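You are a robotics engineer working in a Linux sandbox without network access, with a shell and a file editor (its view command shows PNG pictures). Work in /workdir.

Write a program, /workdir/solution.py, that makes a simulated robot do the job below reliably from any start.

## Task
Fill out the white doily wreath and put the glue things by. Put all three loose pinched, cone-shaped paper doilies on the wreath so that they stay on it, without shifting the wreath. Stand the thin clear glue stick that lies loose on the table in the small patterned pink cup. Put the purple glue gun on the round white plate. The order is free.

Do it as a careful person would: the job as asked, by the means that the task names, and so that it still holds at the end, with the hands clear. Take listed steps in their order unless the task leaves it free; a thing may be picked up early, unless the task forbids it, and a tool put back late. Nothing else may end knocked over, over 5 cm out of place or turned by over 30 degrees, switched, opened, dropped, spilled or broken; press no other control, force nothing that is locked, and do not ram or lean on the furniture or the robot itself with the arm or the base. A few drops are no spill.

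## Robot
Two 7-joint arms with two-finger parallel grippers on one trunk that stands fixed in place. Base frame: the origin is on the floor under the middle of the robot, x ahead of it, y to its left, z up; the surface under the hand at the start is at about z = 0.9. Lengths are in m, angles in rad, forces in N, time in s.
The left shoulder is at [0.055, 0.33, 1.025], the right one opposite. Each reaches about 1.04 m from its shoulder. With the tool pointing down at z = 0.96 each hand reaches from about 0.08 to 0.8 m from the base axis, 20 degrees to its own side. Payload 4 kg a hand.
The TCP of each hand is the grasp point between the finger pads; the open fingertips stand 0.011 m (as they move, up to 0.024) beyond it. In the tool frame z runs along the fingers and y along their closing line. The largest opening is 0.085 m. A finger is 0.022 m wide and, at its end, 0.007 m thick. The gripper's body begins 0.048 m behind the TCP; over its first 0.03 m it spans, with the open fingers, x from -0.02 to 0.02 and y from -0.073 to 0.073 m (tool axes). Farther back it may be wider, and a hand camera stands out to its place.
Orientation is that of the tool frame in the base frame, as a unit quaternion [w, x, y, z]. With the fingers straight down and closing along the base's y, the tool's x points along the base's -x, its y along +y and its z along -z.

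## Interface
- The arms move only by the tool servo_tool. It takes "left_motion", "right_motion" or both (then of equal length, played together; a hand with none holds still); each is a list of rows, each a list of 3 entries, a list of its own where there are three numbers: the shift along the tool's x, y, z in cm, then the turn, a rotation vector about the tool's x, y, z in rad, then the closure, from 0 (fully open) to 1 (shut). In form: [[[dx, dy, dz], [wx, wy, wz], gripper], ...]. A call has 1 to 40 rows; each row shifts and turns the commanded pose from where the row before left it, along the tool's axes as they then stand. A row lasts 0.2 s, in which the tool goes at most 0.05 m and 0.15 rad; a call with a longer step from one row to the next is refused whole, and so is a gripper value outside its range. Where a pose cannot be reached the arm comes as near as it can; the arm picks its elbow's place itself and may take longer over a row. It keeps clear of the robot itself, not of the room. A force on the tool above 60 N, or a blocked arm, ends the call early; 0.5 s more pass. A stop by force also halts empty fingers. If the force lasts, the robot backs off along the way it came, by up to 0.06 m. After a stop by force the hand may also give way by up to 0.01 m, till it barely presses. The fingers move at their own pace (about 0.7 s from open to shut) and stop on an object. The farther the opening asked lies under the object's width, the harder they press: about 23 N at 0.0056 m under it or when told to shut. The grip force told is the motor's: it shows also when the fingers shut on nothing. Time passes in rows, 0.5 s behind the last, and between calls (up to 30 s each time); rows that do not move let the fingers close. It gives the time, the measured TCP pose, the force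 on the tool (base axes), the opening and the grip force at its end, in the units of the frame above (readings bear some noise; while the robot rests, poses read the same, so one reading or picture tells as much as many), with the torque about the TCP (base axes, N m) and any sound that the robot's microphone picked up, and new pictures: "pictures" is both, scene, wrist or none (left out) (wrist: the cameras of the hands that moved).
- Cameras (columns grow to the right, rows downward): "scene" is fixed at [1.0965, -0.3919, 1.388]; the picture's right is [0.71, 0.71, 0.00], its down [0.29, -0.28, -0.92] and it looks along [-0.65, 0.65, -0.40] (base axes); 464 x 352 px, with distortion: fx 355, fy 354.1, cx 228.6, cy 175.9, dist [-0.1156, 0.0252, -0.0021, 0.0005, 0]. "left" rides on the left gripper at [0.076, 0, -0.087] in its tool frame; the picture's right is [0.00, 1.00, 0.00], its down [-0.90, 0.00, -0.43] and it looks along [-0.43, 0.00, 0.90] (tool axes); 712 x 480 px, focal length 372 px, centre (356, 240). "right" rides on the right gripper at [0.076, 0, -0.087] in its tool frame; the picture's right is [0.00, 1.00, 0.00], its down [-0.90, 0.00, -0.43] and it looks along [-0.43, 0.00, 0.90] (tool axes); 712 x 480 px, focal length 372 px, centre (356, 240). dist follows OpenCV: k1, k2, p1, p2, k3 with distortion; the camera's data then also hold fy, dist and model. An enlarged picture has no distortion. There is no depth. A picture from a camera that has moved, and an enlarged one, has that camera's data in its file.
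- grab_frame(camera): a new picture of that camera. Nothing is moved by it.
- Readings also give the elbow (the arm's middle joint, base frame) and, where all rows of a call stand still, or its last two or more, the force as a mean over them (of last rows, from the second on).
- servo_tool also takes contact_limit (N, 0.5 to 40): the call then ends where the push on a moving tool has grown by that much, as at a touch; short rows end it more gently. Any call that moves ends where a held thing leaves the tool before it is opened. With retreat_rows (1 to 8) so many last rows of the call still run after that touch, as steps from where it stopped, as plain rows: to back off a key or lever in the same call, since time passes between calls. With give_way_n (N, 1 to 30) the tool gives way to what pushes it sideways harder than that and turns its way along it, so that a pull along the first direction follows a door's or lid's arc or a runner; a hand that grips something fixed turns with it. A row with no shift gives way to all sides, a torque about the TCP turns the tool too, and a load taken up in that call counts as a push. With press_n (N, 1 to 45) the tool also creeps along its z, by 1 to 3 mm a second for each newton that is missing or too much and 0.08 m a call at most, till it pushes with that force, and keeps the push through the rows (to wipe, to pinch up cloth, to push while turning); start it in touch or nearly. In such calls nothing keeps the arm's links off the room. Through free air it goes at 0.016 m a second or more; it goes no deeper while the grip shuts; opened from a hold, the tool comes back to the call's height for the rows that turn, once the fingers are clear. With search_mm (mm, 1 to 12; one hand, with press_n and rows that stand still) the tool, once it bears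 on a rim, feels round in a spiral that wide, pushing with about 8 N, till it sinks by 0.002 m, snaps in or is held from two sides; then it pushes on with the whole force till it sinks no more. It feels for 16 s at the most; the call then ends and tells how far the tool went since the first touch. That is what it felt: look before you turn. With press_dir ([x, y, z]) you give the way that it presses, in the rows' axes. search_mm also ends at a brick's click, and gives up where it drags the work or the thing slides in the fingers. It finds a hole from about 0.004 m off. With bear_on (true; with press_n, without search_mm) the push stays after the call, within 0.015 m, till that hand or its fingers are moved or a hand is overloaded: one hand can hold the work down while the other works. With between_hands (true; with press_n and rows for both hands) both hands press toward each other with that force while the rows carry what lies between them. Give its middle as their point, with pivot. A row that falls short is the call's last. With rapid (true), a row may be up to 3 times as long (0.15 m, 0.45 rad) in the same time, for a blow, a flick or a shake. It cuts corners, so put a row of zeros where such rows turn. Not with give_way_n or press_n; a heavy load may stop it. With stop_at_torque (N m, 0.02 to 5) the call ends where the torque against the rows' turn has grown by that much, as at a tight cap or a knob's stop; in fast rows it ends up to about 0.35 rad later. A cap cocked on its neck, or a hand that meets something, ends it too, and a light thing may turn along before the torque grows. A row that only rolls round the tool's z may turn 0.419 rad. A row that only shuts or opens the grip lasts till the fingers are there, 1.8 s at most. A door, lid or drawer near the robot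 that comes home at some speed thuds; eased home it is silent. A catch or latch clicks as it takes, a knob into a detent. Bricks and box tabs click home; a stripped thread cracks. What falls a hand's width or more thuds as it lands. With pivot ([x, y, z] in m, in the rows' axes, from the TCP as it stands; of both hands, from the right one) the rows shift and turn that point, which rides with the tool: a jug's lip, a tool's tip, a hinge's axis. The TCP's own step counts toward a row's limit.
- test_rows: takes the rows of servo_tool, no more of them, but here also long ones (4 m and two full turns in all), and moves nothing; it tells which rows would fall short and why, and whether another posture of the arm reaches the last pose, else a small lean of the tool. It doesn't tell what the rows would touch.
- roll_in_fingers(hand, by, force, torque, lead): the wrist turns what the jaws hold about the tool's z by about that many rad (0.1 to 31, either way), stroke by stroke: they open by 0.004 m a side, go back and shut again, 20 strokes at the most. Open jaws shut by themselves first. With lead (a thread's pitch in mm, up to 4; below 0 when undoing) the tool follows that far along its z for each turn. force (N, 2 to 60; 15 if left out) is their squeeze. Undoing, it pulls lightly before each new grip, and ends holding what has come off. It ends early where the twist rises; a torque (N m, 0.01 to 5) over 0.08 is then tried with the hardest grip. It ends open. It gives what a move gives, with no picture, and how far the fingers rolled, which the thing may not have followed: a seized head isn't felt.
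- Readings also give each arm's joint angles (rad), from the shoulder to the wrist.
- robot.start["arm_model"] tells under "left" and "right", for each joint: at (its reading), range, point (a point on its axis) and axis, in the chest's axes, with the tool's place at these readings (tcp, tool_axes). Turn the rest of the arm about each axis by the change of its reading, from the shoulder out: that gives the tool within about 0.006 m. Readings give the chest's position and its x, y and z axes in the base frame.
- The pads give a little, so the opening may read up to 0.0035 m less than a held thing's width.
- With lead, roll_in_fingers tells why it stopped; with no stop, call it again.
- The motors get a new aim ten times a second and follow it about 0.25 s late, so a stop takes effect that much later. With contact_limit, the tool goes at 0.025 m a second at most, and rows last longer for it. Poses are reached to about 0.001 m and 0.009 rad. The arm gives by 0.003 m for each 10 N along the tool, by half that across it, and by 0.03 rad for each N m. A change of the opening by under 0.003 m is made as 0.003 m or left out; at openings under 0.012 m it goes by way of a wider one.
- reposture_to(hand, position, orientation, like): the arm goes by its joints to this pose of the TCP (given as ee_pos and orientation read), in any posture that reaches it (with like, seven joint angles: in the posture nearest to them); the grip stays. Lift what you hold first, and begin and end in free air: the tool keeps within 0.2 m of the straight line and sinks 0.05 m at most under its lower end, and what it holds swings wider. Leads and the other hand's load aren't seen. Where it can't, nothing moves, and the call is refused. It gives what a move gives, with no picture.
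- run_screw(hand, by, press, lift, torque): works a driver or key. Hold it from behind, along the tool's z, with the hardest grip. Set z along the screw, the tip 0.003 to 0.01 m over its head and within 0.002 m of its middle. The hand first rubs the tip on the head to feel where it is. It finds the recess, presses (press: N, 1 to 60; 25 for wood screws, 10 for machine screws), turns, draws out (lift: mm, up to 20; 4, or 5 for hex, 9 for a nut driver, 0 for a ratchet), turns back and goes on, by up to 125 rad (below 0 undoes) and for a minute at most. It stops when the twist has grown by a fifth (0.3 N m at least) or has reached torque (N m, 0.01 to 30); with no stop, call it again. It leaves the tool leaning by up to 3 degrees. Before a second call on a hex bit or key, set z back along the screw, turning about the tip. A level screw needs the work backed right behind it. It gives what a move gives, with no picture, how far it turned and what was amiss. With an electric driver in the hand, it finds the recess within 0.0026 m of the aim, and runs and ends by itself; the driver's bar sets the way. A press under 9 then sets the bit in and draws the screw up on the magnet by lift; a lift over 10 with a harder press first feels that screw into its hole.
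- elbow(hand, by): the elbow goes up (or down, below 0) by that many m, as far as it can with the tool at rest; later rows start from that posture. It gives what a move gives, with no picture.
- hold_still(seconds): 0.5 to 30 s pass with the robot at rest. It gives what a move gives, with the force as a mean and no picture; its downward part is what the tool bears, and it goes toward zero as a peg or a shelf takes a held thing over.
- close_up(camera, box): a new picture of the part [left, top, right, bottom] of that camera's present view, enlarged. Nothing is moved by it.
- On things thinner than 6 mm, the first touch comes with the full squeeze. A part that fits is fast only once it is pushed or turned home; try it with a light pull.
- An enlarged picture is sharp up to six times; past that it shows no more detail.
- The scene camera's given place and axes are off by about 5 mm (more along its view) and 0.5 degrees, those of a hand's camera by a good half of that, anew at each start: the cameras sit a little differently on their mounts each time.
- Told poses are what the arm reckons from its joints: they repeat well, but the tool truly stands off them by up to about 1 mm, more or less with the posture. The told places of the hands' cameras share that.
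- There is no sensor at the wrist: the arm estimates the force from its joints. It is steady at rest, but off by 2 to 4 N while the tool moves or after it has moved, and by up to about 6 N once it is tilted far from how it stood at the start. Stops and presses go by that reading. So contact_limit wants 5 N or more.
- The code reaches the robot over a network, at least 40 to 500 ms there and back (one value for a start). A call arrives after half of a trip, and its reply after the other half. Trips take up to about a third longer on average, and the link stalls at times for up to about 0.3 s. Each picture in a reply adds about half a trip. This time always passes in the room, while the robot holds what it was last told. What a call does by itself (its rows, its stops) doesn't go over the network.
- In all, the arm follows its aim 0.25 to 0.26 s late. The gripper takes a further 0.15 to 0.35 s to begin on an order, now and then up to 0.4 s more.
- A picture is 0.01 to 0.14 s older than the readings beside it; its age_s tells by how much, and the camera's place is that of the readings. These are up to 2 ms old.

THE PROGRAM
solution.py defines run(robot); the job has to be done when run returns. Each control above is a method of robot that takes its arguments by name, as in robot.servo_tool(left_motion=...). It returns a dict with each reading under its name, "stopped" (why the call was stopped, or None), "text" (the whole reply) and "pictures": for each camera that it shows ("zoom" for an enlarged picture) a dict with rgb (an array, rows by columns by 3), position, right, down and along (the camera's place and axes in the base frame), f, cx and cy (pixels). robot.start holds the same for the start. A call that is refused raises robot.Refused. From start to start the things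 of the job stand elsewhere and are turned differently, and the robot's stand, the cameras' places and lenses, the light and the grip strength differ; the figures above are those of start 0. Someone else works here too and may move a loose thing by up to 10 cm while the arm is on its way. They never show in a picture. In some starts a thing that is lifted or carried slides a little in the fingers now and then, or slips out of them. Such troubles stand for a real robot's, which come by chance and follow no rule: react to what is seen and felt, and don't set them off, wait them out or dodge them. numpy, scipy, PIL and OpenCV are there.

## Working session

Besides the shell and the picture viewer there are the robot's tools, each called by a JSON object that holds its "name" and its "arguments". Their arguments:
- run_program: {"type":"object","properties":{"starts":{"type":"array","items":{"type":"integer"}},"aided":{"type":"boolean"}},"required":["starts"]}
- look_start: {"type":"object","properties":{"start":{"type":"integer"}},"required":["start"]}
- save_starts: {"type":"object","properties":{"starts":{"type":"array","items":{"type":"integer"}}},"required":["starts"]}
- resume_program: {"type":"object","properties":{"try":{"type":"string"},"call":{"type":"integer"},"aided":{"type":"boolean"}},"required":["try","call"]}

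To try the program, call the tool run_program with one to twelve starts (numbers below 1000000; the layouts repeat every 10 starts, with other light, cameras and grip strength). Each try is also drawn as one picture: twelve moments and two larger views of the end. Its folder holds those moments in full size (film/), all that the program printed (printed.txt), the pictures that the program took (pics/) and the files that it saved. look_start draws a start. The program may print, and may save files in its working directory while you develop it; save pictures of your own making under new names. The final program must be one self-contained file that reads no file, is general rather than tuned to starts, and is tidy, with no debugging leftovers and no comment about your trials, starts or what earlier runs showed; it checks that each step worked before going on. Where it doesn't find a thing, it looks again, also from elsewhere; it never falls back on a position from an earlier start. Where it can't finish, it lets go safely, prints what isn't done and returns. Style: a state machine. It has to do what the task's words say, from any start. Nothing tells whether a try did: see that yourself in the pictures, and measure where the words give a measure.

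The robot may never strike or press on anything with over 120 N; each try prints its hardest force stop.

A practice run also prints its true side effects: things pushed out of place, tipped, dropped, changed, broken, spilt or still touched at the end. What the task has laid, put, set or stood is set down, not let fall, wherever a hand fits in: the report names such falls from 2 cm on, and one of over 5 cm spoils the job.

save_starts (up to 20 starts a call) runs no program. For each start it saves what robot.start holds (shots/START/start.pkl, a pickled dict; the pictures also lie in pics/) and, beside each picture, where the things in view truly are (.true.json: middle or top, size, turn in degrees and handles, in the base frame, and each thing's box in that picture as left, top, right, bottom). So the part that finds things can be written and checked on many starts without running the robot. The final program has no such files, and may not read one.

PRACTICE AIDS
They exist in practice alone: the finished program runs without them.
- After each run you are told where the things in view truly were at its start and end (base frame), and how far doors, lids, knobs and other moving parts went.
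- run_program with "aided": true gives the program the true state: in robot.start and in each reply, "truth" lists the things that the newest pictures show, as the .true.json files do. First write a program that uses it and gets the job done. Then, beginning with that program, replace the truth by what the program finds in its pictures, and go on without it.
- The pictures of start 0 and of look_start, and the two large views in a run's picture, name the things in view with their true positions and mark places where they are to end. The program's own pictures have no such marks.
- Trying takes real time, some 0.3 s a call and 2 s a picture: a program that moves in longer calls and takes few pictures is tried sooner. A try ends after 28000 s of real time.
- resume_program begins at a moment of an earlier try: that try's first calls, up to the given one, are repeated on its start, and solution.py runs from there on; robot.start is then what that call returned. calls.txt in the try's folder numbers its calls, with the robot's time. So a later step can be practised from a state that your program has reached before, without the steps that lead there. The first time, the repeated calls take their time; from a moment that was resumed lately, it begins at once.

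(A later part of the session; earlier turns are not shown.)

View /workdir/tmp/m.png

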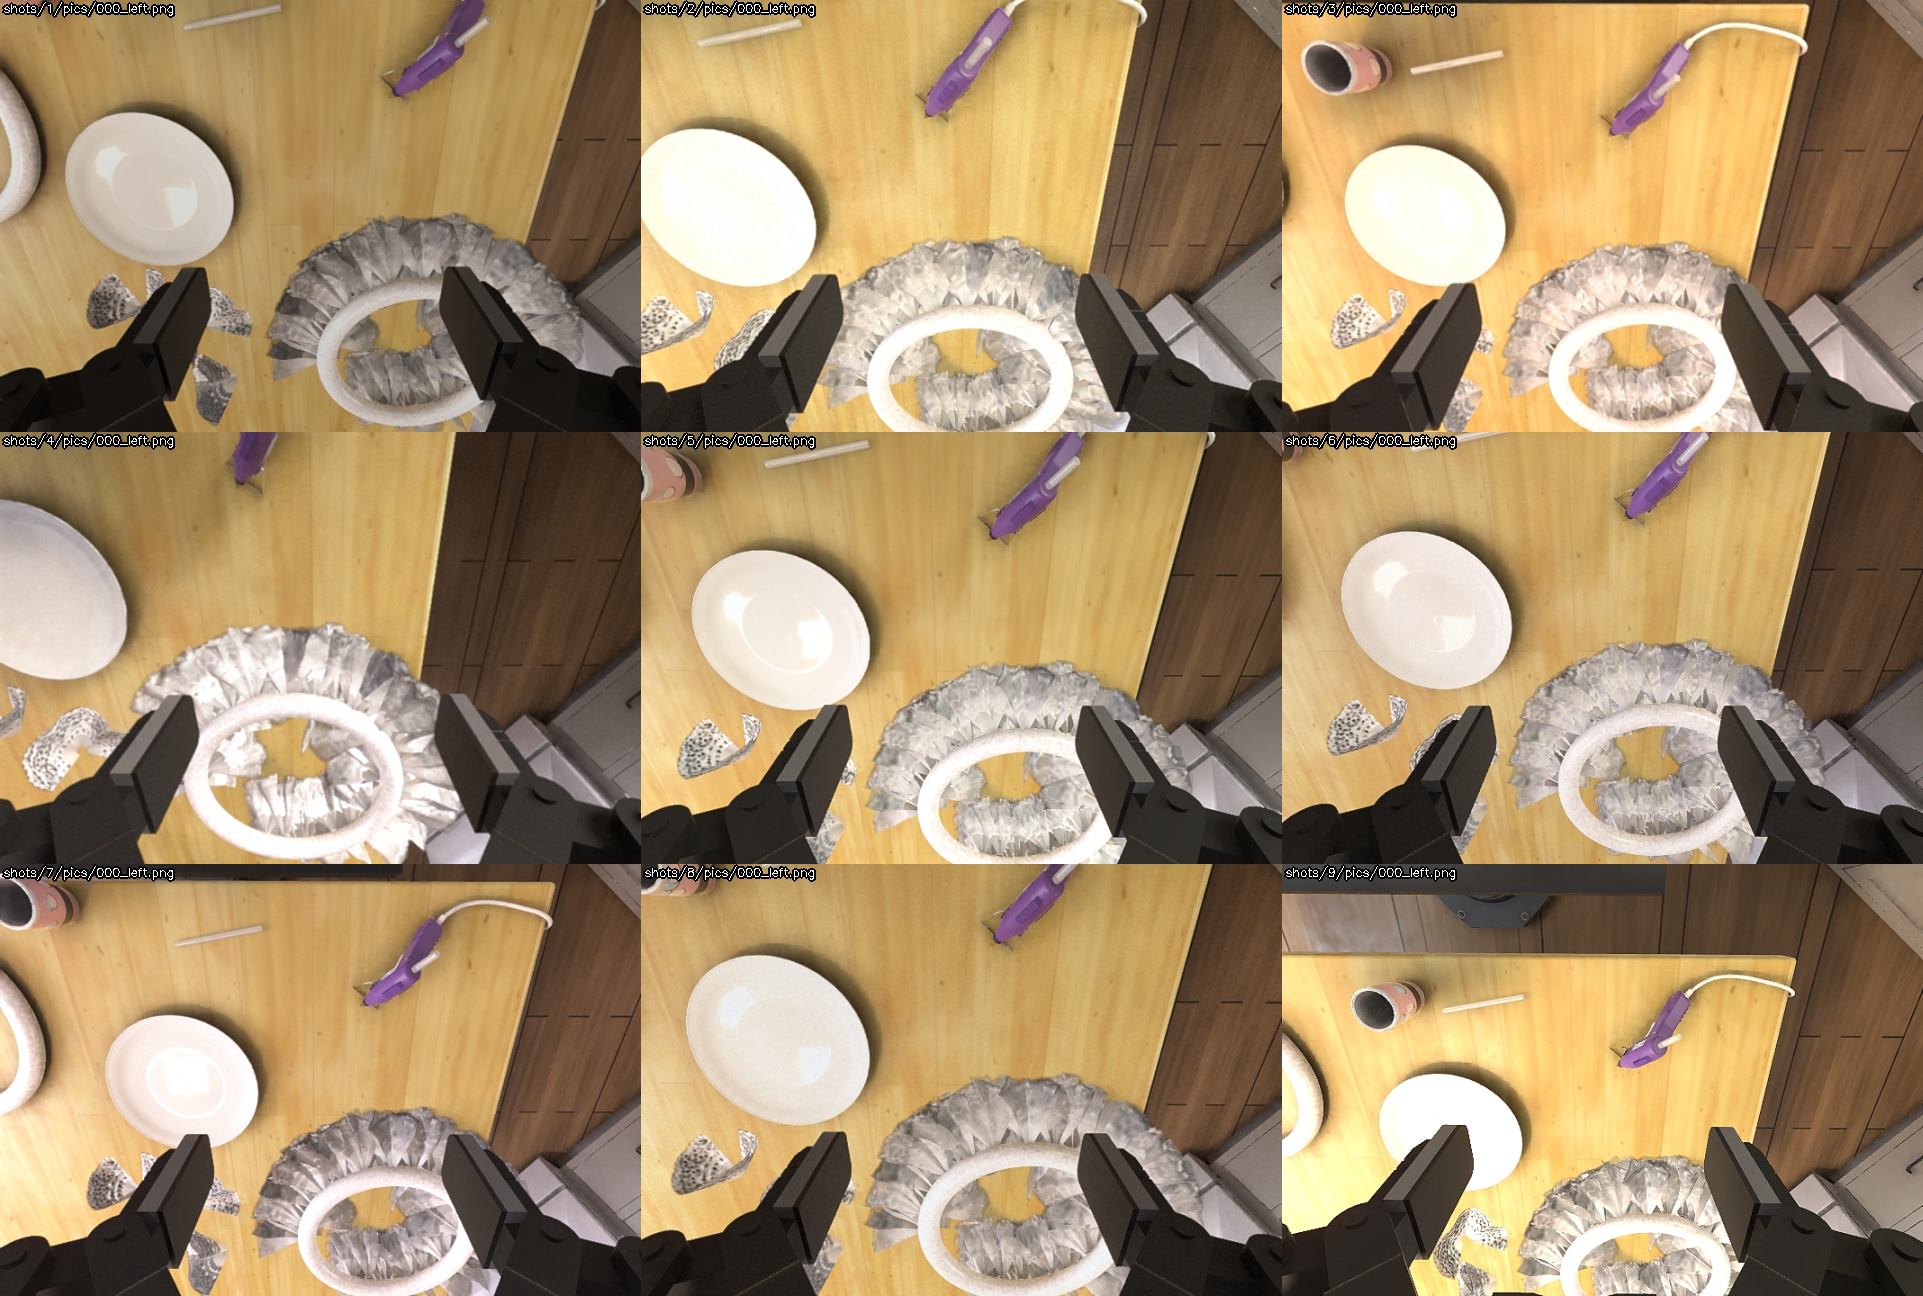

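View /workdir/tmp/m2.png

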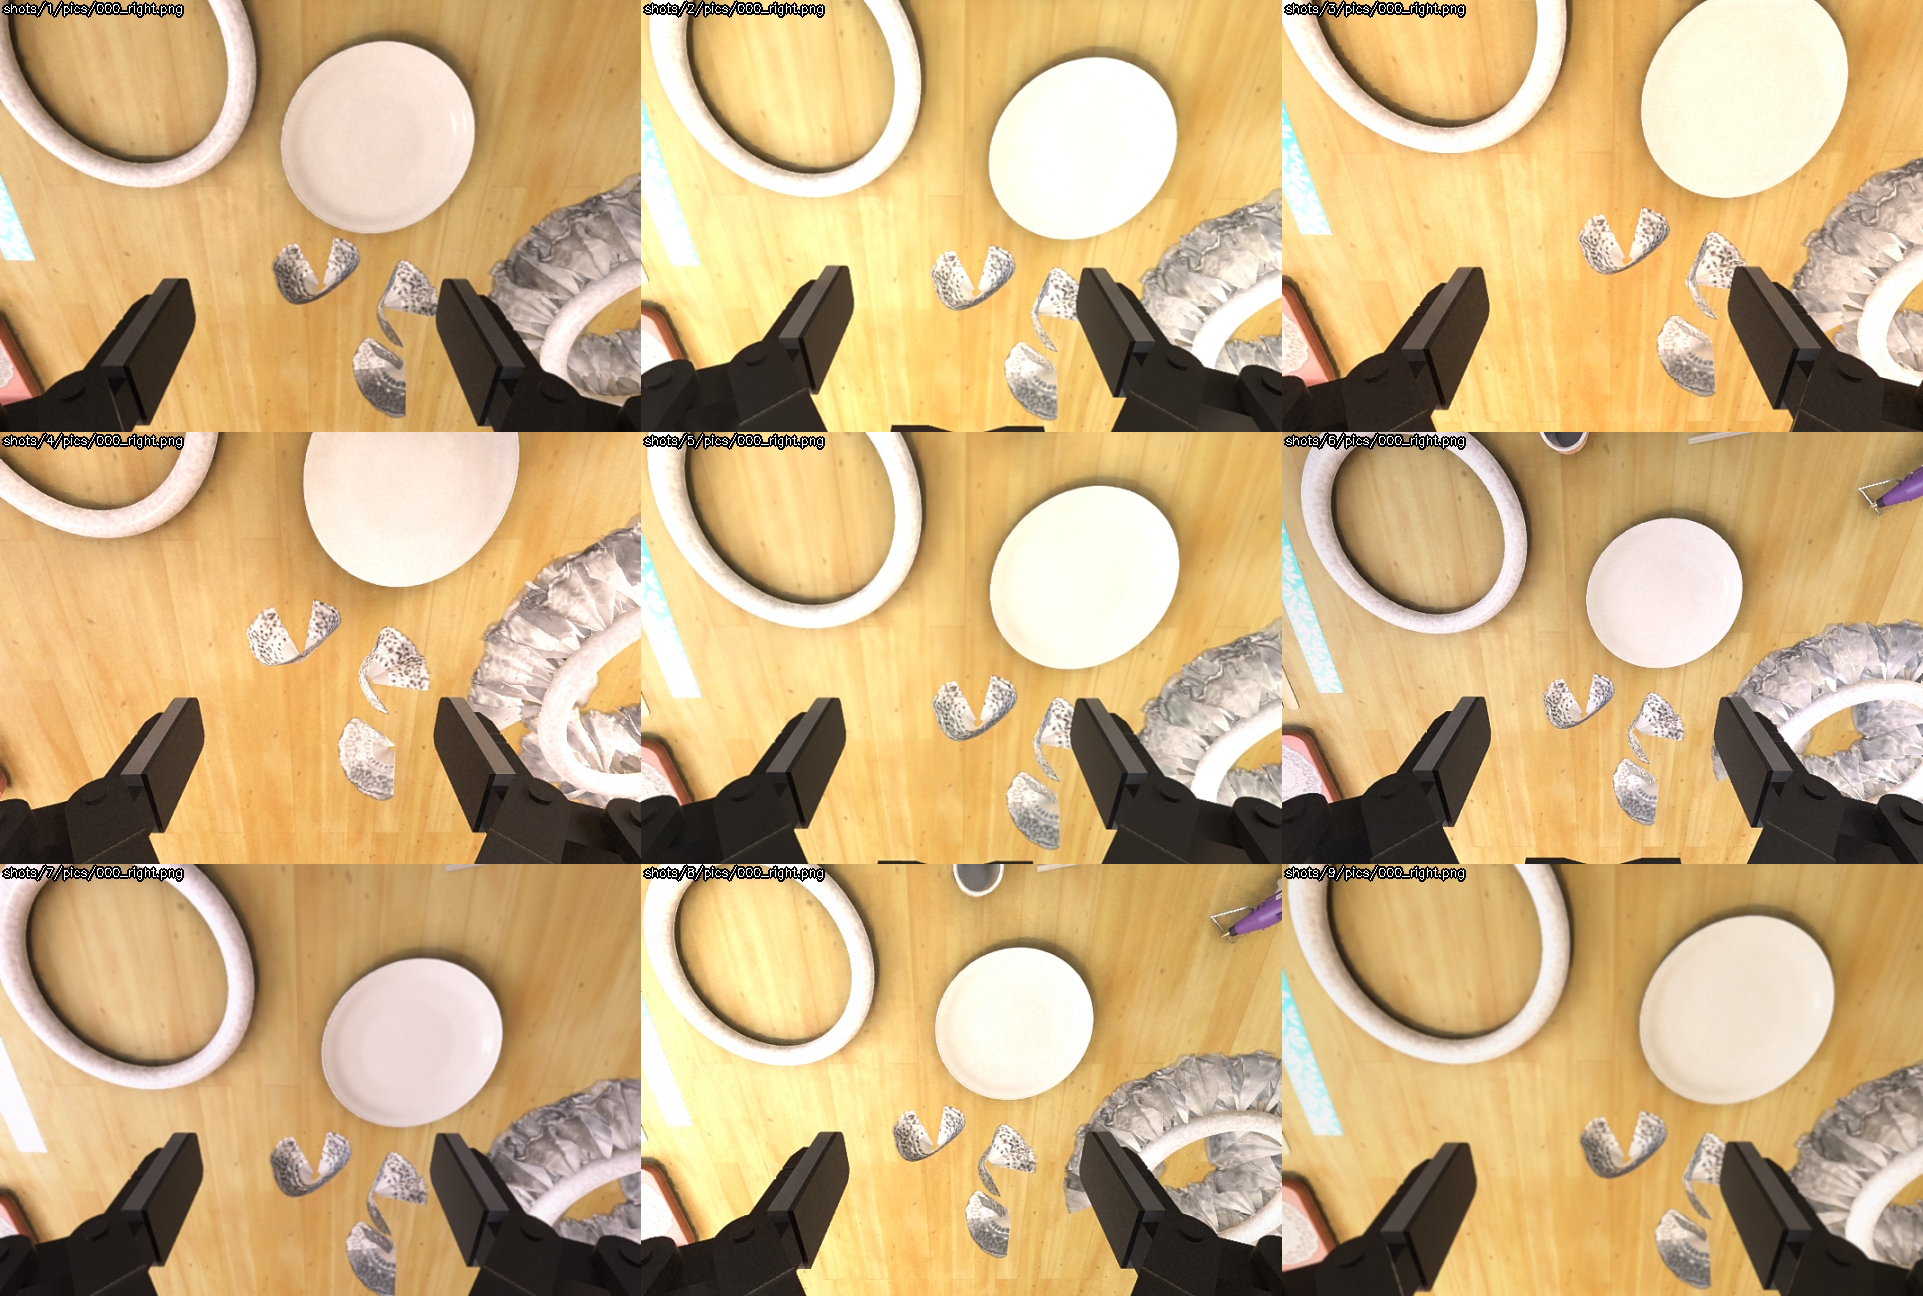

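```bash
cd /workdir; cat > dev/base.py <<'E'
import json, pickle
import numpy as np, cv2
from scipy.spatial.transform import Rotation as Rot
np.set_printoptions(precision=4, suppress=True, linewidth=160)
DOWN = np.diag([-1.0, 1.0, -1.0])
def rz(a): return Rot.from_rotvec([0, 0, a]).as_matrix()
def ry(a): return Rot.from_rotvec([0, a, 0]).as_matrix()
def rx(a): return Rot.from_rotvec([a, 0, 0]).as_matrix()
def q2m(q): return Rot.from_quat([q[1], q[2], q[3], q[0]]).as_matrix()
def m2q(R):
    q = Rot.from_matrix(R).as_quat(); return [float(q[3]), float(q[0]), float(q[1]), float(q[2])]
def ori(yaw=0.0, pitch=0.0, roll=0.0):
    """pitch>0: fingers lean toward the heading (away from the camera side)"""
    return rz(yaw) @ ry(-pitch) @ rx(roll) @ DOWN
CAM = np.array([0.076, 0, -0.087]); ALONG = np.array([-0.43, 0, 0.903])
class Bot:
    def __init__(s, robot):
        s.r = robot; s.last = robot.start; s.grip = {'left': 0.0, 'right': 0.0}; s.n = 0; s.log=[]
    def pose(s, h): return np.array(s.last[h + '_ee_pos']), q2m(s.last[h + '_orientation'])
    def rows(s, h, way, step=0.04, turn=0.12, grip=None):
        p, R = s.pose(h); g = s.grip[h] if grip is None else grip; out = []
        for p1, R1 in way:
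            p1 = np.array(p1, float); w = Rot.from_matrix(R.T @ R1).as_rotvec()
            n = int(max(1, np.ceil(np.linalg.norm(p1 - p) / step), np.ceil(np.linalg.norm(w) / turn)))
            d = (p1 - p) / n; dR = Rot.from_rotvec(w / n).as_matrix()
            for i in range(n):
                out.append([(100 * R.T @ d).tolist(), (w / n).tolist(), g]); R = R @ dR
            p = p1
        return out
    def go(s, h, way, step=0.04, turn=0.12, grip=None, pictures=None, **kw):
        if grip is not None: s.grip[h] = grip
        rows = s.rows(h, way, step, turn)
        for i in range(0, len(rows), 40):
            k = dict(kw)
            if pictures and i + 40 >= len(rows): k['pictures'] = pictures
            s.last = s.r.servo_tool(**{h + '_motion': rows[i:i + 40]}, **k)
            if s.last['stopped']: print('STOP', s.last['stopped']); break
        p, R = s.pose(h)
        print(h, 't', s.last['t'], 'at', p, 'err', p - way[-1][0], 'rot', round(Rot.from_matrix(R.T @ way[-1][1]).magnitude(), 3), 'q', s.last[h + '_joint angles'], 'F', s.last[h + '_contact_force'], 'w', s.last[h + '_grip_width'])
        return s.last
    def setgrip(s, h, g, n=1, pictures=None):
        s.grip[h] = g
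        k = {'pictures': pictures} if pictures else {}
        s.last = s.r.servo_tool(**{h + '_motion': [[[0, 0, 0], [0, 0, 0], g]] * n}, **k)
        print(h, 'grip', g, 'w', s.last[h + '_grip_width'], 'f', s.last[h + '_gripper_force'], 'F', s.last[h + '_contact_force'], s.last['stopped'])
        return s.last
    def view(s, h, target, dist, yaw=0, pitch=0, roll=0, **kw):
        R = ori(yaw, pitch, roll)
        p = np.array(target) - R @ ALONG * dist - R @ CAM
        return s.go(h, [(p, R)], pictures='wrist', **kw)
def things(rep, name):
    T = rep['truth']
    if isinstance(T, dict): T = T.get('things', T)
    return [t for t in T if t['name'] == name]
E
cat > dev/e1.py <<'E'
def run(robot):
    b = Bot(robot)
    print(robot.start['truth'])
    d=np.radians
    r=b.go('right', [([0.35, -0.35, 1.25], ori())])
    print(r['text'])
    print({k:v for k,v in r.items() if k not in('text','pictures')})
    W = [0.593, 0.341, 0.95]
    b.view('left', W, 0.45, 0, 0)
    b.view('left', W, 0.45, 0, d(-25))
    b.view('left', W, 0.40, d(45), d(10))
    b.view('left', W, 0.40, d(80), d(20))
    D=[0.62,0.0,0.93]
    b.view('left', D, 0.35, d(0), d(-20))
    b.view('left', [0.583,0.048,0.93], 0.24, d(0), d(-10))
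    b.view('left', [0.55,-0.055,0.93], 0.24, d(0), d(-10))
    b.view('left', [0.708,0.048,0.93], 0.24, d(0), d(0))
    b.view('left', D, 0.3, d(0), d(30))
    b.view('left', D, 0.3, d(60), d(10))
    G=[0.228,0.328,0.93]
    b.view('left', G, 0.3, d(0), d(-25))
    b.view('left', G, 0.27, d(50), d(25))
    r=b.view('left', [0.19,0.08,0.9], 0.3, d(0), d(-25))
    print(r['text'])
    print(robot.test_rows(left_motion=[[[-100,0,0],[0,0,0],0]]))
E
cat dev/base.py dev/e1.py > solution.py
```

```text
(no output)
```

{"name": "run_program", "arguments": {"starts": [0], "aided": true}}

```text
start 0: the program ran to its end; ended at 33 s after 15 calls; force stops 0; side effects: none; picture: runs/002_start0/film.png
truly, at the start (base frame, m): pinched doily middle [0.583, 0.048, 0.919], its own corners [[0.555, 0.024, 0.962], [0.558, 0.092, 0.921], [0.569, 0.102, 0.906], [0.548, 0.022, 0.954]], 33% lying open; doily wreath middle [0.593, 0.341, 0.958], turned 0.0 degrees; pinched doily middle [0.55, -0.055, 0.922], its own corners [[0.516, -0.006, 0.932], [0.534, -0.1, 0.942], [0.534, -0.108, 0.929], [0.52, -0.009, 0.942]], 24% lying open; pinched doily middle [0.708, 0.048, 0.917], its own corners [[0.737, 0.021, 0.951], [0.667, 0.015, 0.906], [0.656, 0.026, 0.913], [0.749, 0.02, 0.942]], 32% lying open; glue stick middle [0.194, 0.126, 0.903], turned 100.0 degrees; candle cup top [0.162, 0.011, 0.904], turned 5.0 degrees; hot glue gun middle [0.228, 0.328, 0.92], turned -40.0 degrees; side plate middle [0.38, 0.06, 0.91], turned 0.0 degrees; glue stick in the gun middle [0.225, 0.33, 0.969], slid to 0.0 (shut 0.0, open 0.036); small cup middle [0.162, 0.011, 0.935], turned 5.0 degrees; bare foam ring middle [0.3, -0.24, 0.913], turned 0.0 degrees
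truly, at the end (base frame, m): pinched doily middle [0.583, 0.048, 0.919], its own corners [[0.555, 0.024, 0.962], [0.558, 0.092, 0.921], [0.569, 0.102, 0.906], [0.548, 0.022, 0.954]], 33% lying open; doily wreath middle [0.593, 0.341, 0.958], turned 0.0 degrees; pinched doily middle [0.55, -0.055, 0.922], its own corners [[0.516, -0.006, 0.932], [0.534, -0.1, 0.942], [0.534, -0.108, 0.929], [0.52, -0.009, 0.942]], 24% lying open; pinched doily middle [0.708, 0.048, 0.917], its own corners [[0.737, 0.021, 0.951], [0.667, 0.015, 0.906], [0.656, 0.026, 0.913], [0.749, 0.02, 0.942]], 32% lying open; glue stick middle [0.194, 0.126, 0.903], turned 100.0 degrees; candle cup top [0.162, 0.011, 0.904], turned 5.0 degrees; hot glue gun middle [0.228, 0.328, 0.92], turned -40.0 degrees; side plate middle [0.38, 0.06, 0.91], turned 0.0 degrees; glue stick in the gun middle [0.225, 0.33, 0.969], slid to 0.0 (shut 0.0, open 0.036); glue gun trigger middle [0.223, 0.332, 0.925], slid to -0.0 (shut 0.0, open 0.008); small cup middle [0.162, 0.011, 0.935], turned 5.0 degrees; bare foam ring middle [0.3, -0.24, 0.913], turned 0.0 degrees; spare ribbon middle [0.355, -0.43, 0.9], its own corners [[0.534, -0.454, 0.9], [0.535, -0.416, 0.9], [0.176, -0.406, 0.9], [0.175, -0.444, 0.9]], 100% lying open; glue drip tile middle [0.335, -0.53, 0.903], turned 0.0 degrees; wooden craft stick middle [0.49, -0.5, 0.901], turned -2.0 degrees; coral ribbon spool middle [0.205, -0.535, 0.913], turned 30.0 degrees
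truly, parts that move: glue stick in the gun slides from 0 (shut) to 36 (open) mm: 0 at the start, 0 to 0 on the way, 0 at the end; glue gun trigger slides from 0 (shut) to 8 (open) mm: -0 at the start, -0 to -0 on the way, -0 at the end
[0.558, 0.092, 0.921], [0.569, 0.102, 0.906], [0.548, 0.022, 0.954]], 'lies_open': 0.33}, {'name': 'doily wreath', 'centre': [0.593, 0.341, 0.958], 'size': [0.398, 0.406, 0.117], 'yaw': 0.0, 'tilt': 0, 'foot_top_z': [0.9, 1.017]}, {'name': 'pinched doily', 'centre': [0.55, -0.055, 0.922], 'corners': [[0.517, -0.001, 0.927], [0.505, -0.08, 0.902], [0.531, -0.11, 0.917], [0.576, -0.049, 0.909]], 'top_z': 0.972, 'own_corners': [[0.516, -0.006, 0.932], [0.534, -0.1, 0.942], [0.534, -0.108, 0.929], [0.52, -0.009, 0.942]], 'lies_open': 0.24}, {'name': 'pinched doily', 'centre': [0.708, 0.048, 0.917], 'corners': [[0.715, 0.079, 0.911], [0.656, 0.053, 0.95], [0.687, 0.004, 0.903], [0.749, 0.014, 0.931]], 'top_z': 0.981, 'own_corners': [[0.737, 0.021, 0.951], [0.667, 0.015, 0.906], [0.656, 0.026, 0.913], [0.749, 0.02, 0.942]], 'lies_open': 0.32}, {'name': 'glue stick', 'centre': [0.194, 0.126, 0.903], 'size': [0.102, 0.007, 0.007], 'yaw': 100.0, 'tilt': 9, 'foot_top_z': [0.899, 0.907]}, {'name': 'candle cup', 'top': [0.162, 0.011, 0.904], 'size': [0.024, 0.024], 'yaw': 5.0}, {'name': 'hot glue gun', 'centre': [0.228, 0.328, 0.92], 'size': [0.097, 0.05, 0.101], 'yaw': -40.0, 'tilt': 44, 'foot_top_z': [0.85, 0.99], 'handles': [[0.2, 0.351, 0.93]]}, {'name': 'side plate', 'centre': [0.38, 0.06, 0.91], 'size': [0.2, 0.197, 0.02], 'yaw': 0.0, 'tilt': 0, 'foot_top_z': [0.9, 0.92]}, {'name': 'glue stick in the gun', 'centre': [0.225, 0.33, 0.969], 'moves': 'slides', 'axis': [0.55, -0.46, -0.69], 'now': 0.0, 'shut_open': [0.0, 0.036]}, {'name': 'glue gun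 trigger', 'centre': [0.223, 0.332, 0.925], 'handles': [[0.222, 0.334, 0.92]], 'moves': 'slides', 'axis': [-0.55, 0.46, 0.69], 'now': -0.0, 'shut_open': [0.0, 0.008]}, {'name': 'small cup', 'centre': [0.162, 0.011, 0.935], 'size': [0.046, 0.045, 0.07], 'yaw': 5.0, 'tilt': 0, 'foot_top_z': [0.9, 0.97]}, {'name': 'bare foam ring', 'centre': [0.3, -0.24, 0.913], 'size': [0.265, 0.265, 0.037], 'yaw': 0.0, 'tilt': 0, 'foot_top_z': [0.895, 0.931]}, {'name': 'spare ribbon', 'centre': [0.355, -0.43, 0.9], 'corners': [[0.535, -0.416, 0.9], [0.176, -0.406, 0.9], [0.175, -0.444, 0.9], [0.534, -0.454, 0.9]], 'top_z': 0.9, 'own_corners': [[0.534, -0.454, 0.9], [0.535, -0.416, 0.9], [0.176, -0.406, 0.9], [0.175, -0.444, 0.9]], 'lies_open': 1.0}, {'name': 'glue gun cord', 'centre': [0.344, 0.39, 0.691], 'corners': [[0.183, 0.508, 0.885], [0.16, 0.404, 0.908], [0.601, 0.235, 0.734], [0.601, 0.235, 0.734]], 'top_z': 0.92}], 'pictures': {}}
```

```bash
cd /workdir; ls runs/002_start0 runs/002_start0/*/; cat runs/002_start0/printed.txt | cut -c1-400 | grep -v "^\[{" ; cat runs/002_start0/calls.txt | cut -c1-200
```

```text
runs/002_start0:
calls.txt
film
film.png
pics
printed.txt
solution.py

runs/002_start0/film/:
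00_0s.png
01_5s.png
02_5s.png
03_13s.png
04_13s.png
05_18s.png
06_18s.png
07_24s.png
08_24s.png
09_31s.png
10_31s.png
11_33s.png

runs/002_start0/pics/:
000_left.json
000_left.png
000_right.json
000_right.png
000_scene.json
000_scene.png
003_left.json
003_left.png
004_left.json
004_left.png
005_left.json
005_left.png
007_left.json
007_left.png
008_left.json
008_left.png
009_left.json
009_left.png
010_left.json
010_left.png
012_left.json
012_left.png
013_left.json
013_left.png
014_left.json
014_left.png
016_left.json
016_left.png
017_left.json
017_left.png
019_left.json
019_left.png
right t 5.1 at [ 0.3501 -0.3503  1.2494] err [ 0.0001 -0.0003 -0.0006] rot 0.002 q [1.382, -0.138, 1.244, 1.236, 0.14, 1.948, 3.053] F [0.1, 0.9, -0.5] w 0.0851
t: 5.1
left_ee_pos: [0.3145, 0.3351, 1.2071]
left_orientation: [0.0, 0.0, 1.0, 0.0]
left_contact_force: [0.7, 0.5, -1.4]
left_moment: [-0.03, 0.02, 0.04]
left_grip_width: 0.0851
left_gripper_force: 0.1
left_joint angles: [-1.513, -0.297, -0.979, 1.431, -0.257, 1.871, -2.663]
left_elbow: [0.0441, 0.203, 1.4259]
right_ee_pos: [0.3501, -0.3503, 1.2494]
right_orientation: [0.0, 0.0, 1.0, 0.001]
right_contact_force: [0.1, 0.9, -0.5]
right_moment: [-0.09, 0.2, 0.14]
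right_grip_width: 0.0851
right_gripper_force: 0.1
right_joint angles: [1.382, -0.138, 1.244, 1.236, 0.14, 1.948, 3.053]
right_elbow: [0.0601, -0.3829, 1.4419]
right joints allow a turn about the tool's z of: [6.109, -0.349]
chest position: [0.0001, -0.0, 1.0249]
chest axes: [[1.0, 0.0, 0.0], [0.0, 1.0, 0.0], [0.0, 0.0, 1.0]]
{'stopped': None, 't': 5.1, 'left_ee_pos': [0.3145, 0.3351, 1.2071], 'left_orientation': [0.0, 0.0, 1.0, 0.0], 'left_contact_force': [0.7, 0.5, -1.4], 'left_moment': [-0.03, 0.02, 0.04], 'left_grip_width': 0.0851, 'left_gripper_force': 0.1, 'left_joint angles': [-1.513, -0.297, -0.979, 1.431, -0.257, 1.871, -2.663], 'left_elbow': [0.0441, 0.203, 1.4259], 'right_ee_pos': [0.3501, -0.3503, 1.2494], 
left t 8.7 at [0.4641 0.3405 1.2631] err [-0.0114 -0.0005 -0.0063] rot 0.007 q [-3.061, -0.307, -2.838, 0.785, -0.101, 2.054, -2.981] F [-0.1, 0.6, 1.2] w 0.0851
left t 9.9 at [0.4654 0.3405 1.2618] err [-0.1561 -0.0005 -0.0273] rot 0.44 q [-3.061, -0.312, -2.836, 0.782, -0.103, 2.054, -2.981] F [0.5, 0.6, 0.9] w 0.0851
left t 12.8 at [0.4796 0.2839 1.2274] err [-0.0129  0.0434  0.024 ] rot 0.35 q [-2.311, -0.618, -1.365, 0.976, -0.737, 2.051, -3.063] F [0.2, -0.2, 0.1] w 0.0851
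left t 14.1 at [0.48   0.2832 1.226 ] err [-0.0811  0.1234  0.0512] rot 0.962 q [-2.3, -0.63, -1.33, 0.991, -0.759, 2.049, -3.063] F [0.3, 0.7, -0.3] w 0.0851
left t 15.3 at [0.4817 0.2798 1.2239] err [-0.1466  0.2798  0.0532] rot 0.64 q [-2.297, -0.635, -1.333, 0.993, -0.763, 2.047, -3.063] F [-0.6, 0.2, 0.3] w 0.0851
left t 16.7 at [0.5009 0.2324 1.1882] err [-0.0778  0.1844  0.1257] rot 0.415 q [-2.286, -0.709, -1.4, 0.986, -0.822, 2.046, -3.058] F [0.7, 1.3, -1.5] w 0.0851
left t 18.0 at [0.5027 0.2162 1.1795] err [-0.043   0.2712  0.117 ] rot 0.389 q [-2.269, -0.726, -1.41, 0.988, -0.838, 2.044, -3.065] F [-1.2, -0.8, 0.5] w 0.0851
left t 19.3 at [0.5214 0.1993 1.1652] err [-0.1594  0.1513  0.1055] rot 0.29 q [-2.293, -0.78, -1.405, 0.953, -0.915, 2.051, -3.063] F [0.0, -0.6, 1.9] w 0.0851
left t 21.5 at [0.4822 0.0003 1.0632] err [0.     0.0003 0.0004] rot 0.003 q [-1.525, -1.065, -1.161, 1.555, -1.107, 1.415, -3.004] F [0.0, -0.9, -2.2] w 0.0851
left t 23.6 at [ 0.4935 -0.0089  1.0672] err [-0.0844  0.064  -0.0347] rot 0.969 q [-1.822, -1.388, -0.675, 1.438, -1.536, 1.991, -3.058] F [0.9, 1.0, -1.5] w 0.0851
left t 26.9 at [0.2573 0.3281 1.1193] err [-0.0004  0.0001  0.0002] rot 0.008 q [-2.046, -0.572, -1.281, 1.649, -0.23, 1.972, -2.299] F [1.4, -2.0, 0.4] w 0.0851
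left t 30.8 at [0.1622 0.2499 1.0553] err [0.0002 0.0005 0.0001] rot 0.008 q [-1.497, -1.333, -0.115, 2.152, -0.365, 1.913, -2.754] F [-0.9, -1.0, 1.2] w 0.0851
left t 32.7 at [0.1769 0.2066 1.0641] err [-0.0428  0.1266 -0.025 ] rot 0.902 q [-1.506, -1.232, -0.323, 2.035, -0.44, 2.051, -2.684] F [-0.2, -0.9, -1.2] w 0.0851
t: 32.7
left_ee_pos: [0.1769, 0.2066, 1.0641]
left_orientation: [0.091, -0.315, 0.942, 0.072]
left_contact_force: [-0.2, -0.9, -1.2]
left_moment: [0.12, -0.03, -0.03]
left_grip_width: 0.0851
left_gripper_force: 0.0
left_joint angles: [-1.506, -1.232, -0.323, 2.035, -0.44, 2.051, -2.684]
left_elbow: [0.028, -0.0661, 1.163]
left hand out of reach, approached as far as the arm can: row 4 (row 4: the arm would meet the robot's body; short by 0.017 m and 0.105 rad)
right_ee_pos: [0.3501, -0.35, 1.2496]
right_orientation: [0.0, 0.0, 1.0, 0.0]
right_contact_force: [0.2, -0.9, 1.5]
right_moment: [0.04, -0.16, 0.11]
right_grip_width: 0.0851
right_gripper_force: 0.0
right_joint angles: [1.382, -0.138, 1.243, 1.234, 0.141, 1.948, 3.051]
right_elbow: [0.0601, -0.3829, 1.4419]
left joints allow a turn about the tool's z of: [0.0, -0.349]
chest position: [0.0001, -0.0, 1.0249]
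chest axes: [[1.0, 0.0, 0.0], [0.0, 1.0, 0.0], [0.0, 0.0, 1.0]]
{'stopped': None, 'text': 'left hand would fall short: row 1 (row 1: joint 1, 7 at its end (1 is at the shoulder); short by 0.452 m and 0.0 rad; no clear posture reaches the last pose from here)', 'left hand would fall short': 'row 1 (row 1: joint 1, 7 at its end (1 is at the shoulder); short by 0.452 m and 0.0 rad; no clear posture reaches the last pose from here)', 'truth': [{'name': 'pinched do
1 5.1 s servo_tool
2 8.7 s servo_tool
3 9.9 s servo_tool
4 12.8 s servo_tool
5 14.1 s servo_tool
6 15.3 s servo_tool
7 16.7 s servo_tool
8 18.0 s servo_tool
9 19.3 s servo_tool
10 21.5 s servo_tool
11 23.6 s servo_tool
12 26.9 s servo_tool
13 30.8 s servo_tool
14 32.7 s servo_tool
15 33.2 s test_rows
```

View /workdir/runs/002_start0/film.png

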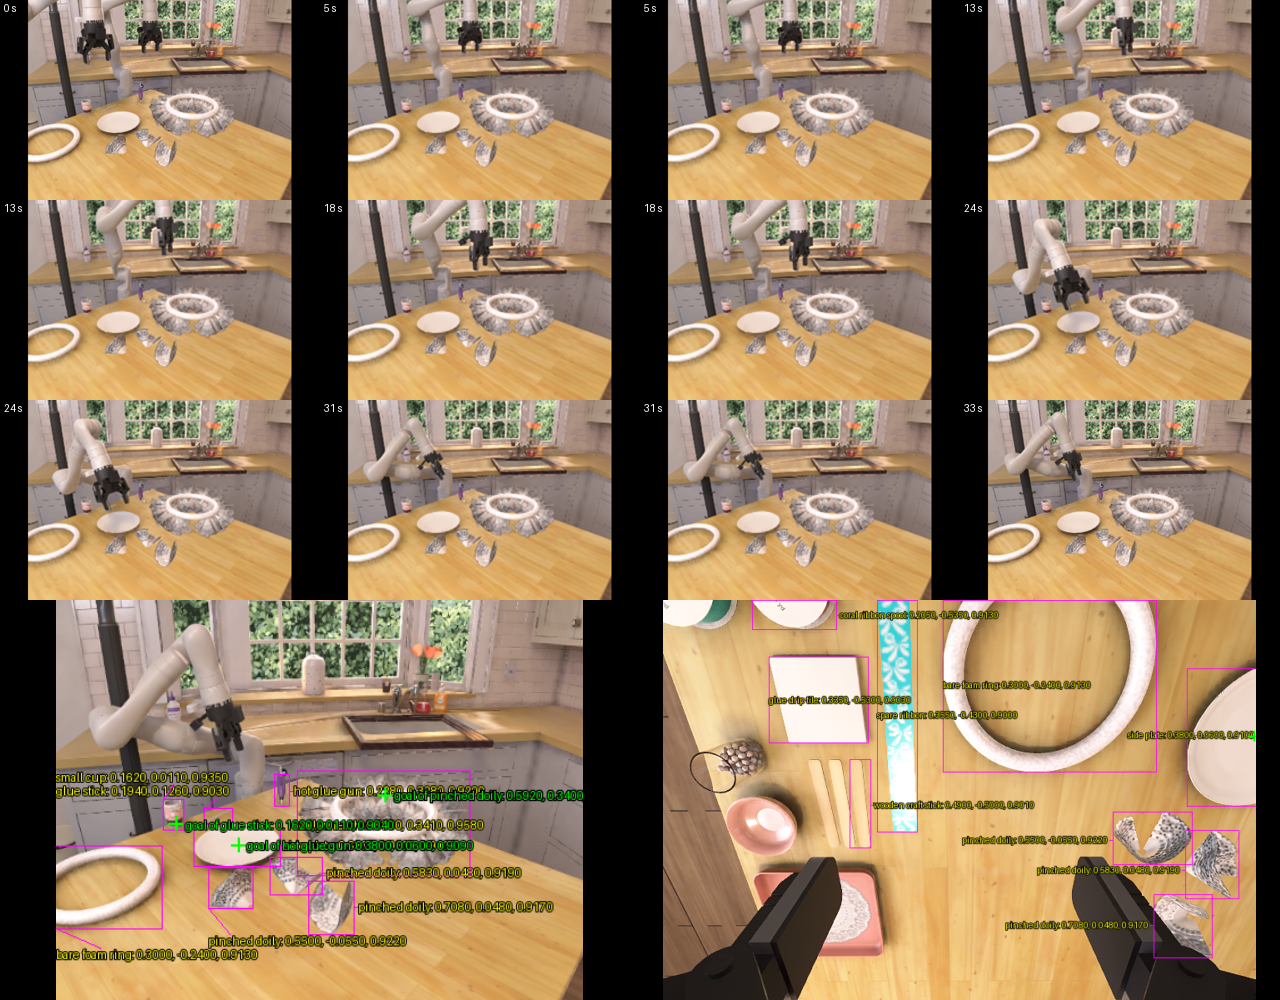

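```bash
cd /workdir; cat >> dev/base.py <<'E'

class Kin:
    def __init__(s, start, h):
        m = start['arm_model'][h]; s.at = np.array(m['at']); s.rng = np.array(m['range'])
        c = np.array(start['chest position'])
        s.pt = np.array(m['point']) + c; s.ax = np.array(m['axis']); s.ax /= np.linalg.norm(s.ax, axis=1)[:, None]
        s.tcp = np.array(m['tcp']) + c; s.R0 = np.array(m['tool_axes']).T
    def fk(s, q):
        R = np.eye(3); t = np.zeros(3); A = []; P = []
        for i in range(7):
            A.append(R @ s.ax[i]); P.append(R @ s.pt[i] + t)
            Ri = cv2.Rodrigues(s.ax[i] * (q[i] - s.at[i]))[0]
            t = t + R @ (s.pt[i] - Ri @ s.pt[i]); R = R @ Ri
        return R @ s.tcp + t, R @ s.R0, np.array(A), np.array(P)
    def ik(s, p, R, q=None):
        p = np.array(p, float)
        if q is None:
            w = p - 0.31 * R[:, 2] - s.pt[1]
            q = np.array([np.arctan2(w[1], w[0]) * s.ax[0][2], 0.3, 0, 1.3, 0, 1.5, 0])
            R1 = s.fk(q)[1]; x = R1.T @ R[:, 0]
            q[6] = np.arctan2(x[1], x[0]) * np.sign(s.fk(q)[2][6] @ R1[:, 2])
        q = np.array(q, float)
        for it in range(60):
            p1, R1, A, P = s.fk(q)
            e = np.r_[p - p1, cv2.Rodrigues(R @ R1.T)[0].ravel()]
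            if np.abs(e).max() < 2e-4: break
            J = np.vstack([np.cross(A, p1 - P).T, A.T]); J[:, 2] = 0
            dq = J.T @ np.linalg.solve(J @ J.T + 1e-3 * np.eye(6), e)
            q = np.clip(q + dq * min(1, 0.4 / np.abs(dq).max()), s.rng[:, 0] + 0.03, s.rng[:, 1] - 0.03)
        return q, float(np.abs(e).max())
def repost(b, h, p, R):
    k = Kin(b.r.start if not hasattr(b,'s0') else b.s0, h); q, e = k.ik(p, R)
    print('like', q, e)
    b.last = b.r.reposture_to(hand=h, position=list(map(float, p)), orientation=m2q(R), like=q.tolist())
    print('reposture', b.last['t'], b.last[h + '_ee_pos'], b.last[h + '_joint angles'], b.last['stopped'])
E
cat > dev/t.py <<'E'
exec(open('dev/base.py').read())
st=pickle.load(open('shots/0/start.pkl','rb'))
k=Kin(st,'left')
print(k.fk(np.array([-1.525, -1.065, -1.161, 1.555, -1.107, 1.415, -3.004]))[0], [0.4822,0.0003,1.0632])
d=np.radians
def v(T,dist,yaw,pitch,roll=0):
    R=ori(d(yaw),d(pitch),d(roll)); p=np.array(T)-R@ALONG*dist-R@CAM
    print(T,yaw,pitch,p,*k.ik(p,R))
W = [0.593, 0.341, 0.95]
v(W,0.45,180,-25);v(W,0.45,180,-45);v(W,0.4,180,0);v(W,0.4,90,0,20);v(W,0.4,-90,0,-20);v(W,0.4,90,0,-20);v(W,0.4,-90,0,20)
D=[0.62,0.0,0.93]
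v(D,0.35,180,-25);v(D,0.3,180,-65);v(D,0.3,150,0)
G=[0.228,0.328,0.93]
v(G,0.3,180,-25);v(G,0.27,-130,25);v(G,0.27,50,25);v([0.19,0.08,0.9],0.3,180,-25)
k=Kin(st,'right')
print(k.ik([0.35,-0.4,1.2],ori(np.pi,d(-25))))
E
python3 dev/t.py
```

```text
[ 0.4821 -0.0003  1.0627] [0.4822, 0.0003, 1.0632]
[0.593, 0.341, 0.95] 180 -25 [0.5645 0.341  1.2891] [-0.0328  0.2135  0.      0.9189 -0.0139  1.573   0.0296] 0.00011819591232087312
[0.593, 0.341, 0.95] 180 -45 [0.4503 0.341  1.2589] [-0.071  -0.3337  0.      1.7275 -0.061   0.9644  0.085 ] 0.0001129673423109002
[0.593, 0.341, 0.95] 180 0 [0.689  0.341  1.2242] [-0.0196  1.0174  0.      0.0649 -0.      2.012   0.0195] 0.13990585217415452
[0.593, 0.341, 0.95] 90 0 [0.6868 0.245  1.2077] [ 0.1106  1.2171  0.      0.0649 -0.085   2.012   1.3652] 0.25249553876932374
[0.593, 0.341, 0.95] -90 0 [0.6868 0.437  1.2077] [-0.1434  1.2238  0.      0.0649  0.1097  2.012  -1.3044] 0.2562339056689136
[0.593, 0.341, 0.95] 90 0 [0.4992 0.245  1.2077] [0.2464 0.0812 0.     1.3167 0.0846 1.4049 1.3247] 0.00017844731058347385
[0.593, 0.341, 0.95] -90 0 [0.4992 0.437  1.2077] [-0.3146  0.0961  0.      1.3    -0.1074  1.4131 -1.2571] 0.00015724711561437843
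[0.62, 0.0, 0.93] 180 -25 [0.5907 0.     1.1691] [ 0.6875  0.5223  0.      0.8559  0.2746  1.4231 -0.6812] 3.30990539270104e-05
[0.62, 0.0, 0.93] 180 -65 [0.4757 0.     1.0558] [ 1.1795  0.3533  0.      2.0515  1.5374  0.9941 -2.3071] 1.080761419079322e-05
[0.62, 0.0, 0.93] 150 0 [ 0.6659 -0.0265  1.1139] [ 0.53    1.1979  0.      0.0649 -0.      2.012  -0.0065] 0.14721725227915994
[0.228, 0.328, 0.93] 180 -25 [0.1983 0.328  1.1191] [ 0.1281 -0.7841  0.      2.1081  0.055   1.3846 -0.1265] 0.00019820881808302326
[0.228, 0.328, 0.93] -130 25 [0.294  0.4066 1.0552] [-0.511   0.1609  0.      1.7492 -0.1505  1.6418 -0.3411] 1.1011083309586667e-05
[0.228, 0.328, 0.93] 50 25 [0.162  0.2494 1.0552] [ 1.4659 -0.2856  0.      2.1566  0.3089  1.5832  0.7578] 1.4838109059223115e-05
[0.19, 0.08, 0.9] 180 -25 [0.1603 0.08   1.0891] [ 1.6873 -0.1287  0.      1.9321  0.4393  1.4089 -1.7748] 9.624441248815548e-06
(array([-0.4228, -0.3275,  0.    ,  1.7158, -0.1785,  1.3545,  0.4257]), 5.177727360416995e-06)
```

```bash
cd /workdir; cat > dev/e1.py <<'E'
def run(robot):
    b = Bot(robot)
    d=np.radians
    repost(b,'right',[0.3,-0.45,1.25],ori(np.pi,d(-15)))
    repost(b,'left',[0.4,0.33,1.25],ori(np.pi,d(-25)))
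    def v(T,dist,yaw,pitch,roll=0): return b.view('left',T,dist,d(yaw),d(pitch),d(roll))
    W = [0.593, 0.341, 0.95]
    v(W,0.45,180,-25);v(W,0.42,180,-55);v(W,0.38,90,0,-25);v(W,0.42,180,-45);v(W,0.38,-90,0,25);v(W,0.42,180,-45)
    D=[0.62,0.0,0.93]
    v(D,0.35,160,-25)
    v([0.583,0.048,0.93], 0.25, 160, -25)
    v([0.55,-0.055,0.93], 0.25, 160, -25)
    v([0.708,0.048,0.93], 0.25, 160, -30)
    v(D,0.3,160,-60)
    v(D,0.35,160,-25)
    G=[0.228,0.328,0.93]
    v(G,0.3,180,-25);v(G,0.27,-130,25)
    v(G,0.3,180,-25);v(G,0.27,140,20)
    r=v([0.19,0.08,0.9],0.3,130,-15)
E
cat dev/base.py dev/e1.py > solution.py
```

```text
(no output)
```

{"name": "run_program", "arguments": {"starts": [0]}}

```text
start 0: the program ran to its end; ended at 67 s after 19 calls; force stops 0; side effects: none; picture: runs/003_start0/film.png
truly, at the start (base frame, m): pinched doily middle [0.583, 0.048, 0.919], its own corners [[0.555, 0.024, 0.962], [0.558, 0.092, 0.921], [0.569, 0.102, 0.906], [0.548, 0.022, 0.954]], 33% lying open; doily wreath middle [0.593, 0.341, 0.958], turned 0.0 degrees; pinched doily middle [0.55, -0.055, 0.922], its own corners [[0.516, -0.006, 0.932], [0.534, -0.1, 0.942], [0.534, -0.108, 0.929], [0.52, -0.009, 0.942]], 24% lying open; pinched doily middle [0.708, 0.048, 0.917], its own corners [[0.737, 0.021, 0.951], [0.667, 0.015, 0.906], [0.656, 0.026, 0.913], [0.749, 0.02, 0.942]], 32% lying open; glue stick middle [0.194, 0.126, 0.903], turned 100.0 degrees; candle cup top [0.162, 0.011, 0.904], turned 5.0 degrees; hot glue gun middle [0.228, 0.328, 0.92], turned -40.0 degrees; side plate middle [0.38, 0.06, 0.91], turned 0.0 degrees; glue stick in the gun middle [0.225, 0.33, 0.969], slid to 0.0 (shut 0.0, open 0.036); small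 cup middle [0.162, 0.011, 0.935], turned 5.0 degrees; bare foam ring middle [0.3, -0.24, 0.913], turned 0.0 degrees
truly, at the end (base frame, m): pinched doily middle [0.583, 0.048, 0.919], its own corners [[0.555, 0.024, 0.962], [0.558, 0.092, 0.921], [0.569, 0.102, 0.906], [0.548, 0.022, 0.954]], 33% lying open; doily wreath middle [0.593, 0.341, 0.958], turned 0.0 degrees; pinched doily middle [0.55, -0.055, 0.922], its own corners [[0.516, -0.006, 0.932], [0.534, -0.1, 0.942], [0.534, -0.108, 0.929], [0.52, -0.009, 0.942]], 24% lying open; pinched doily middle [0.708, 0.048, 0.917], its own corners [[0.737, 0.021, 0.951], [0.667, 0.015, 0.906], [0.656, 0.026, 0.913], [0.749, 0.02, 0.942]], 32% lying open; glue stick middle [0.194, 0.126, 0.903], turned 100.0 degrees; candle cup top [0.162, 0.011, 0.904], turned 5.0 degrees; hot glue gun middle [0.228, 0.328, 0.92], turned -40.0 degrees; side plate middle [0.38, 0.06, 0.91], turned 0.0 degrees; small cup middle [0.162, 0.011, 0.935], turned 5.0 degrees; spare ribbon middle [0.355, -0.43, 0.9], its own corners [[0.534, -0.454, 0.9], [0.535, -0.416, 0.9], [0.176, -0.406, 0.9], [0.175, -0.444, 0.9]], 100% lying open; glue drip tile middle [0.335, -0.53, 0.903], turned 0.0 degrees; coral ribbon spool middle [0.205, -0.535, 0.913], turned 30.0 degrees; bare foam ring middle [0.3, -0.24, 0.913], turned 0.0 degrees; jar of pearl beads middle [0.41, -0.65, 0.935], turned 0.0 degrees; turquoise ribbon spool middle [0.205, -0.65, 0.921], turned 30.0 degrees; wooden craft stick middle [0.49, -0.5, 0.901], turned -2.0 degrees
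truly, parts that move: glue stick in the gun slides from 0 (shut) to 36 (open) mm: 0 at the start, 0 to 0 on the way, 0 at the end; glue gun trigger slides from 0 (shut) to 8 (open) mm: -0 at the start, -0 to -0 on the way, -0 at the end
0001 -0.0007] rot 0.003 q [-0.019, -0.534, 0.042, 2.129, -0.063, 0.586, 0.101] F [0.1, -0.8, -1.8] w 0.0851
left t 22.7 at [0.4845 0.2542 1.1822] err [-0.0003  0.0006  0.0001] rot 0.005 q [0.518, -0.037, 0.257, 1.552, 0.129, 1.199, 1.293] F [0.8, -0.5, 0.5] w 0.0851
left t 26.6 at [0.46   0.3408 1.2301] err [-0.0003 -0.0002 -0.0005] rot 0.003 q [0.138, -0.326, 0.119, 1.815, 0.063, 0.866, -0.033] F [-0.3, -0.3, -2.7] w 0.0851
left t 30.5 at [0.4849 0.429  1.1833] err [0.0001 0.0006 0.0012] rot 0.011 q [-0.206, -0.012, 0.127, 1.525, -0.154, 1.216, -1.218] F [0.4, 0.8, -1.1] w 0.0851
left t 34.4 at [0.4597 0.3405 1.23  ] err [-0.0006 -0.0005 -0.0006] rot 0.011 q [0.122, -0.323, 0.11, 1.812, 0.051, 0.871, -0.012] F [-1.1, 0.5, -2.5] w 0.0851
left t 37.5 at [0.5933 0.0097 1.1695] err [ 0.0008 -0.0003  0.0004] rot 0.005 q [0.45, 0.468, -0.271, 0.962, 0.265, 1.314, -0.337] F [-0.5, 1.5, -0.9] w 0.0851
left t 39.3 at [0.5555 0.0593 1.0693] err [0.0008 0.001  0.0002] rot 0.008 q [0.344, 0.326, -0.274, 1.499, 0.236, 0.904, -0.342] F [-0.5, -0.8, 0.3] w 0.0851
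left t 41.1 at [ 0.5218 -0.0458  1.0682] err [ 0.0001 -0.0011 -0.0009] rot 0.003 q [0.607, 0.422, -0.255, 1.356, 0.349, 1.007, -0.602] F [-0.2, 1.6, -1.2] w 0.0851
left t 43.2 at [0.6689 0.0638 1.0658] err [ 0.0005  0.0014 -0.0001] rot 0.004 q [0.272, 0.517, -0.267, 1.258, 0.25, 0.867, -0.234] F [0.4, 1.2, -0.7] w 0.0851
left t 46.9 at [0.4944 0.0434 1.0679] err [-0.0008 -0.002   0.0001] rot 0.004 q [0.92, 0.099, 0.113, 2.244, 2.011, 0.431, -2.302] F [-1.1, 2.1, -2.7] w 0.0851
left t 50.7 at [0.5924 0.0097 1.1696] err [-0.0001 -0.0003  0.0005] rot 0.01 q [0.552, 0.447, -0.077, 0.983, 0.152, 1.286, -0.269] F [-0.7, 1.2, -1.6] w 0.0851
left t 54.5 at [0.1957 0.3263 1.1208] err [-0.0026 -0.0017  0.0017] rot 0.01 q [0.457, -0.784, 0.003, 2.1, 0.188, 1.435, -0.452] F [-0.2, 0.8, -1.9] w 0.0851
left t 57.8 at [0.2945 0.4075 1.0561] err [0.0005 0.0009 0.0009] rot 0.005 q [0.22, 0.199, 0.885, 1.766, -0.229, 1.681, -0.155] F [-0.6, 2.0, -0.3] w 0.0851
left t 61.0 at [0.1985 0.3269 1.1196] err [ 0.0002 -0.0011  0.0005] rot 0.005 q [0.499, -0.782, 0.003, 2.107, 0.211, 1.431, -0.487] F [0.0, 0.6, -2.0] w 0.0851
left t 63.8 at [0.2986 0.2693 1.0626] err [ 0.0006 -0.     -0.001 ] rot 0.008 q [0.749, 0.105, 0.414, 1.765, 0.082, 1.614, 0.36] F [-1.0, -1.2, 0.3] w 0.0851
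left t 66.8 at [0.1925 0.0773 1.0919] err [0.0002 0.0001 0.0005] rot 0.004 q [1.063, -0.251, -0.07, 1.955, 0.051, 1.182, -0.274] F [-0.9, -0.3, -0.8] w 0.0851
```

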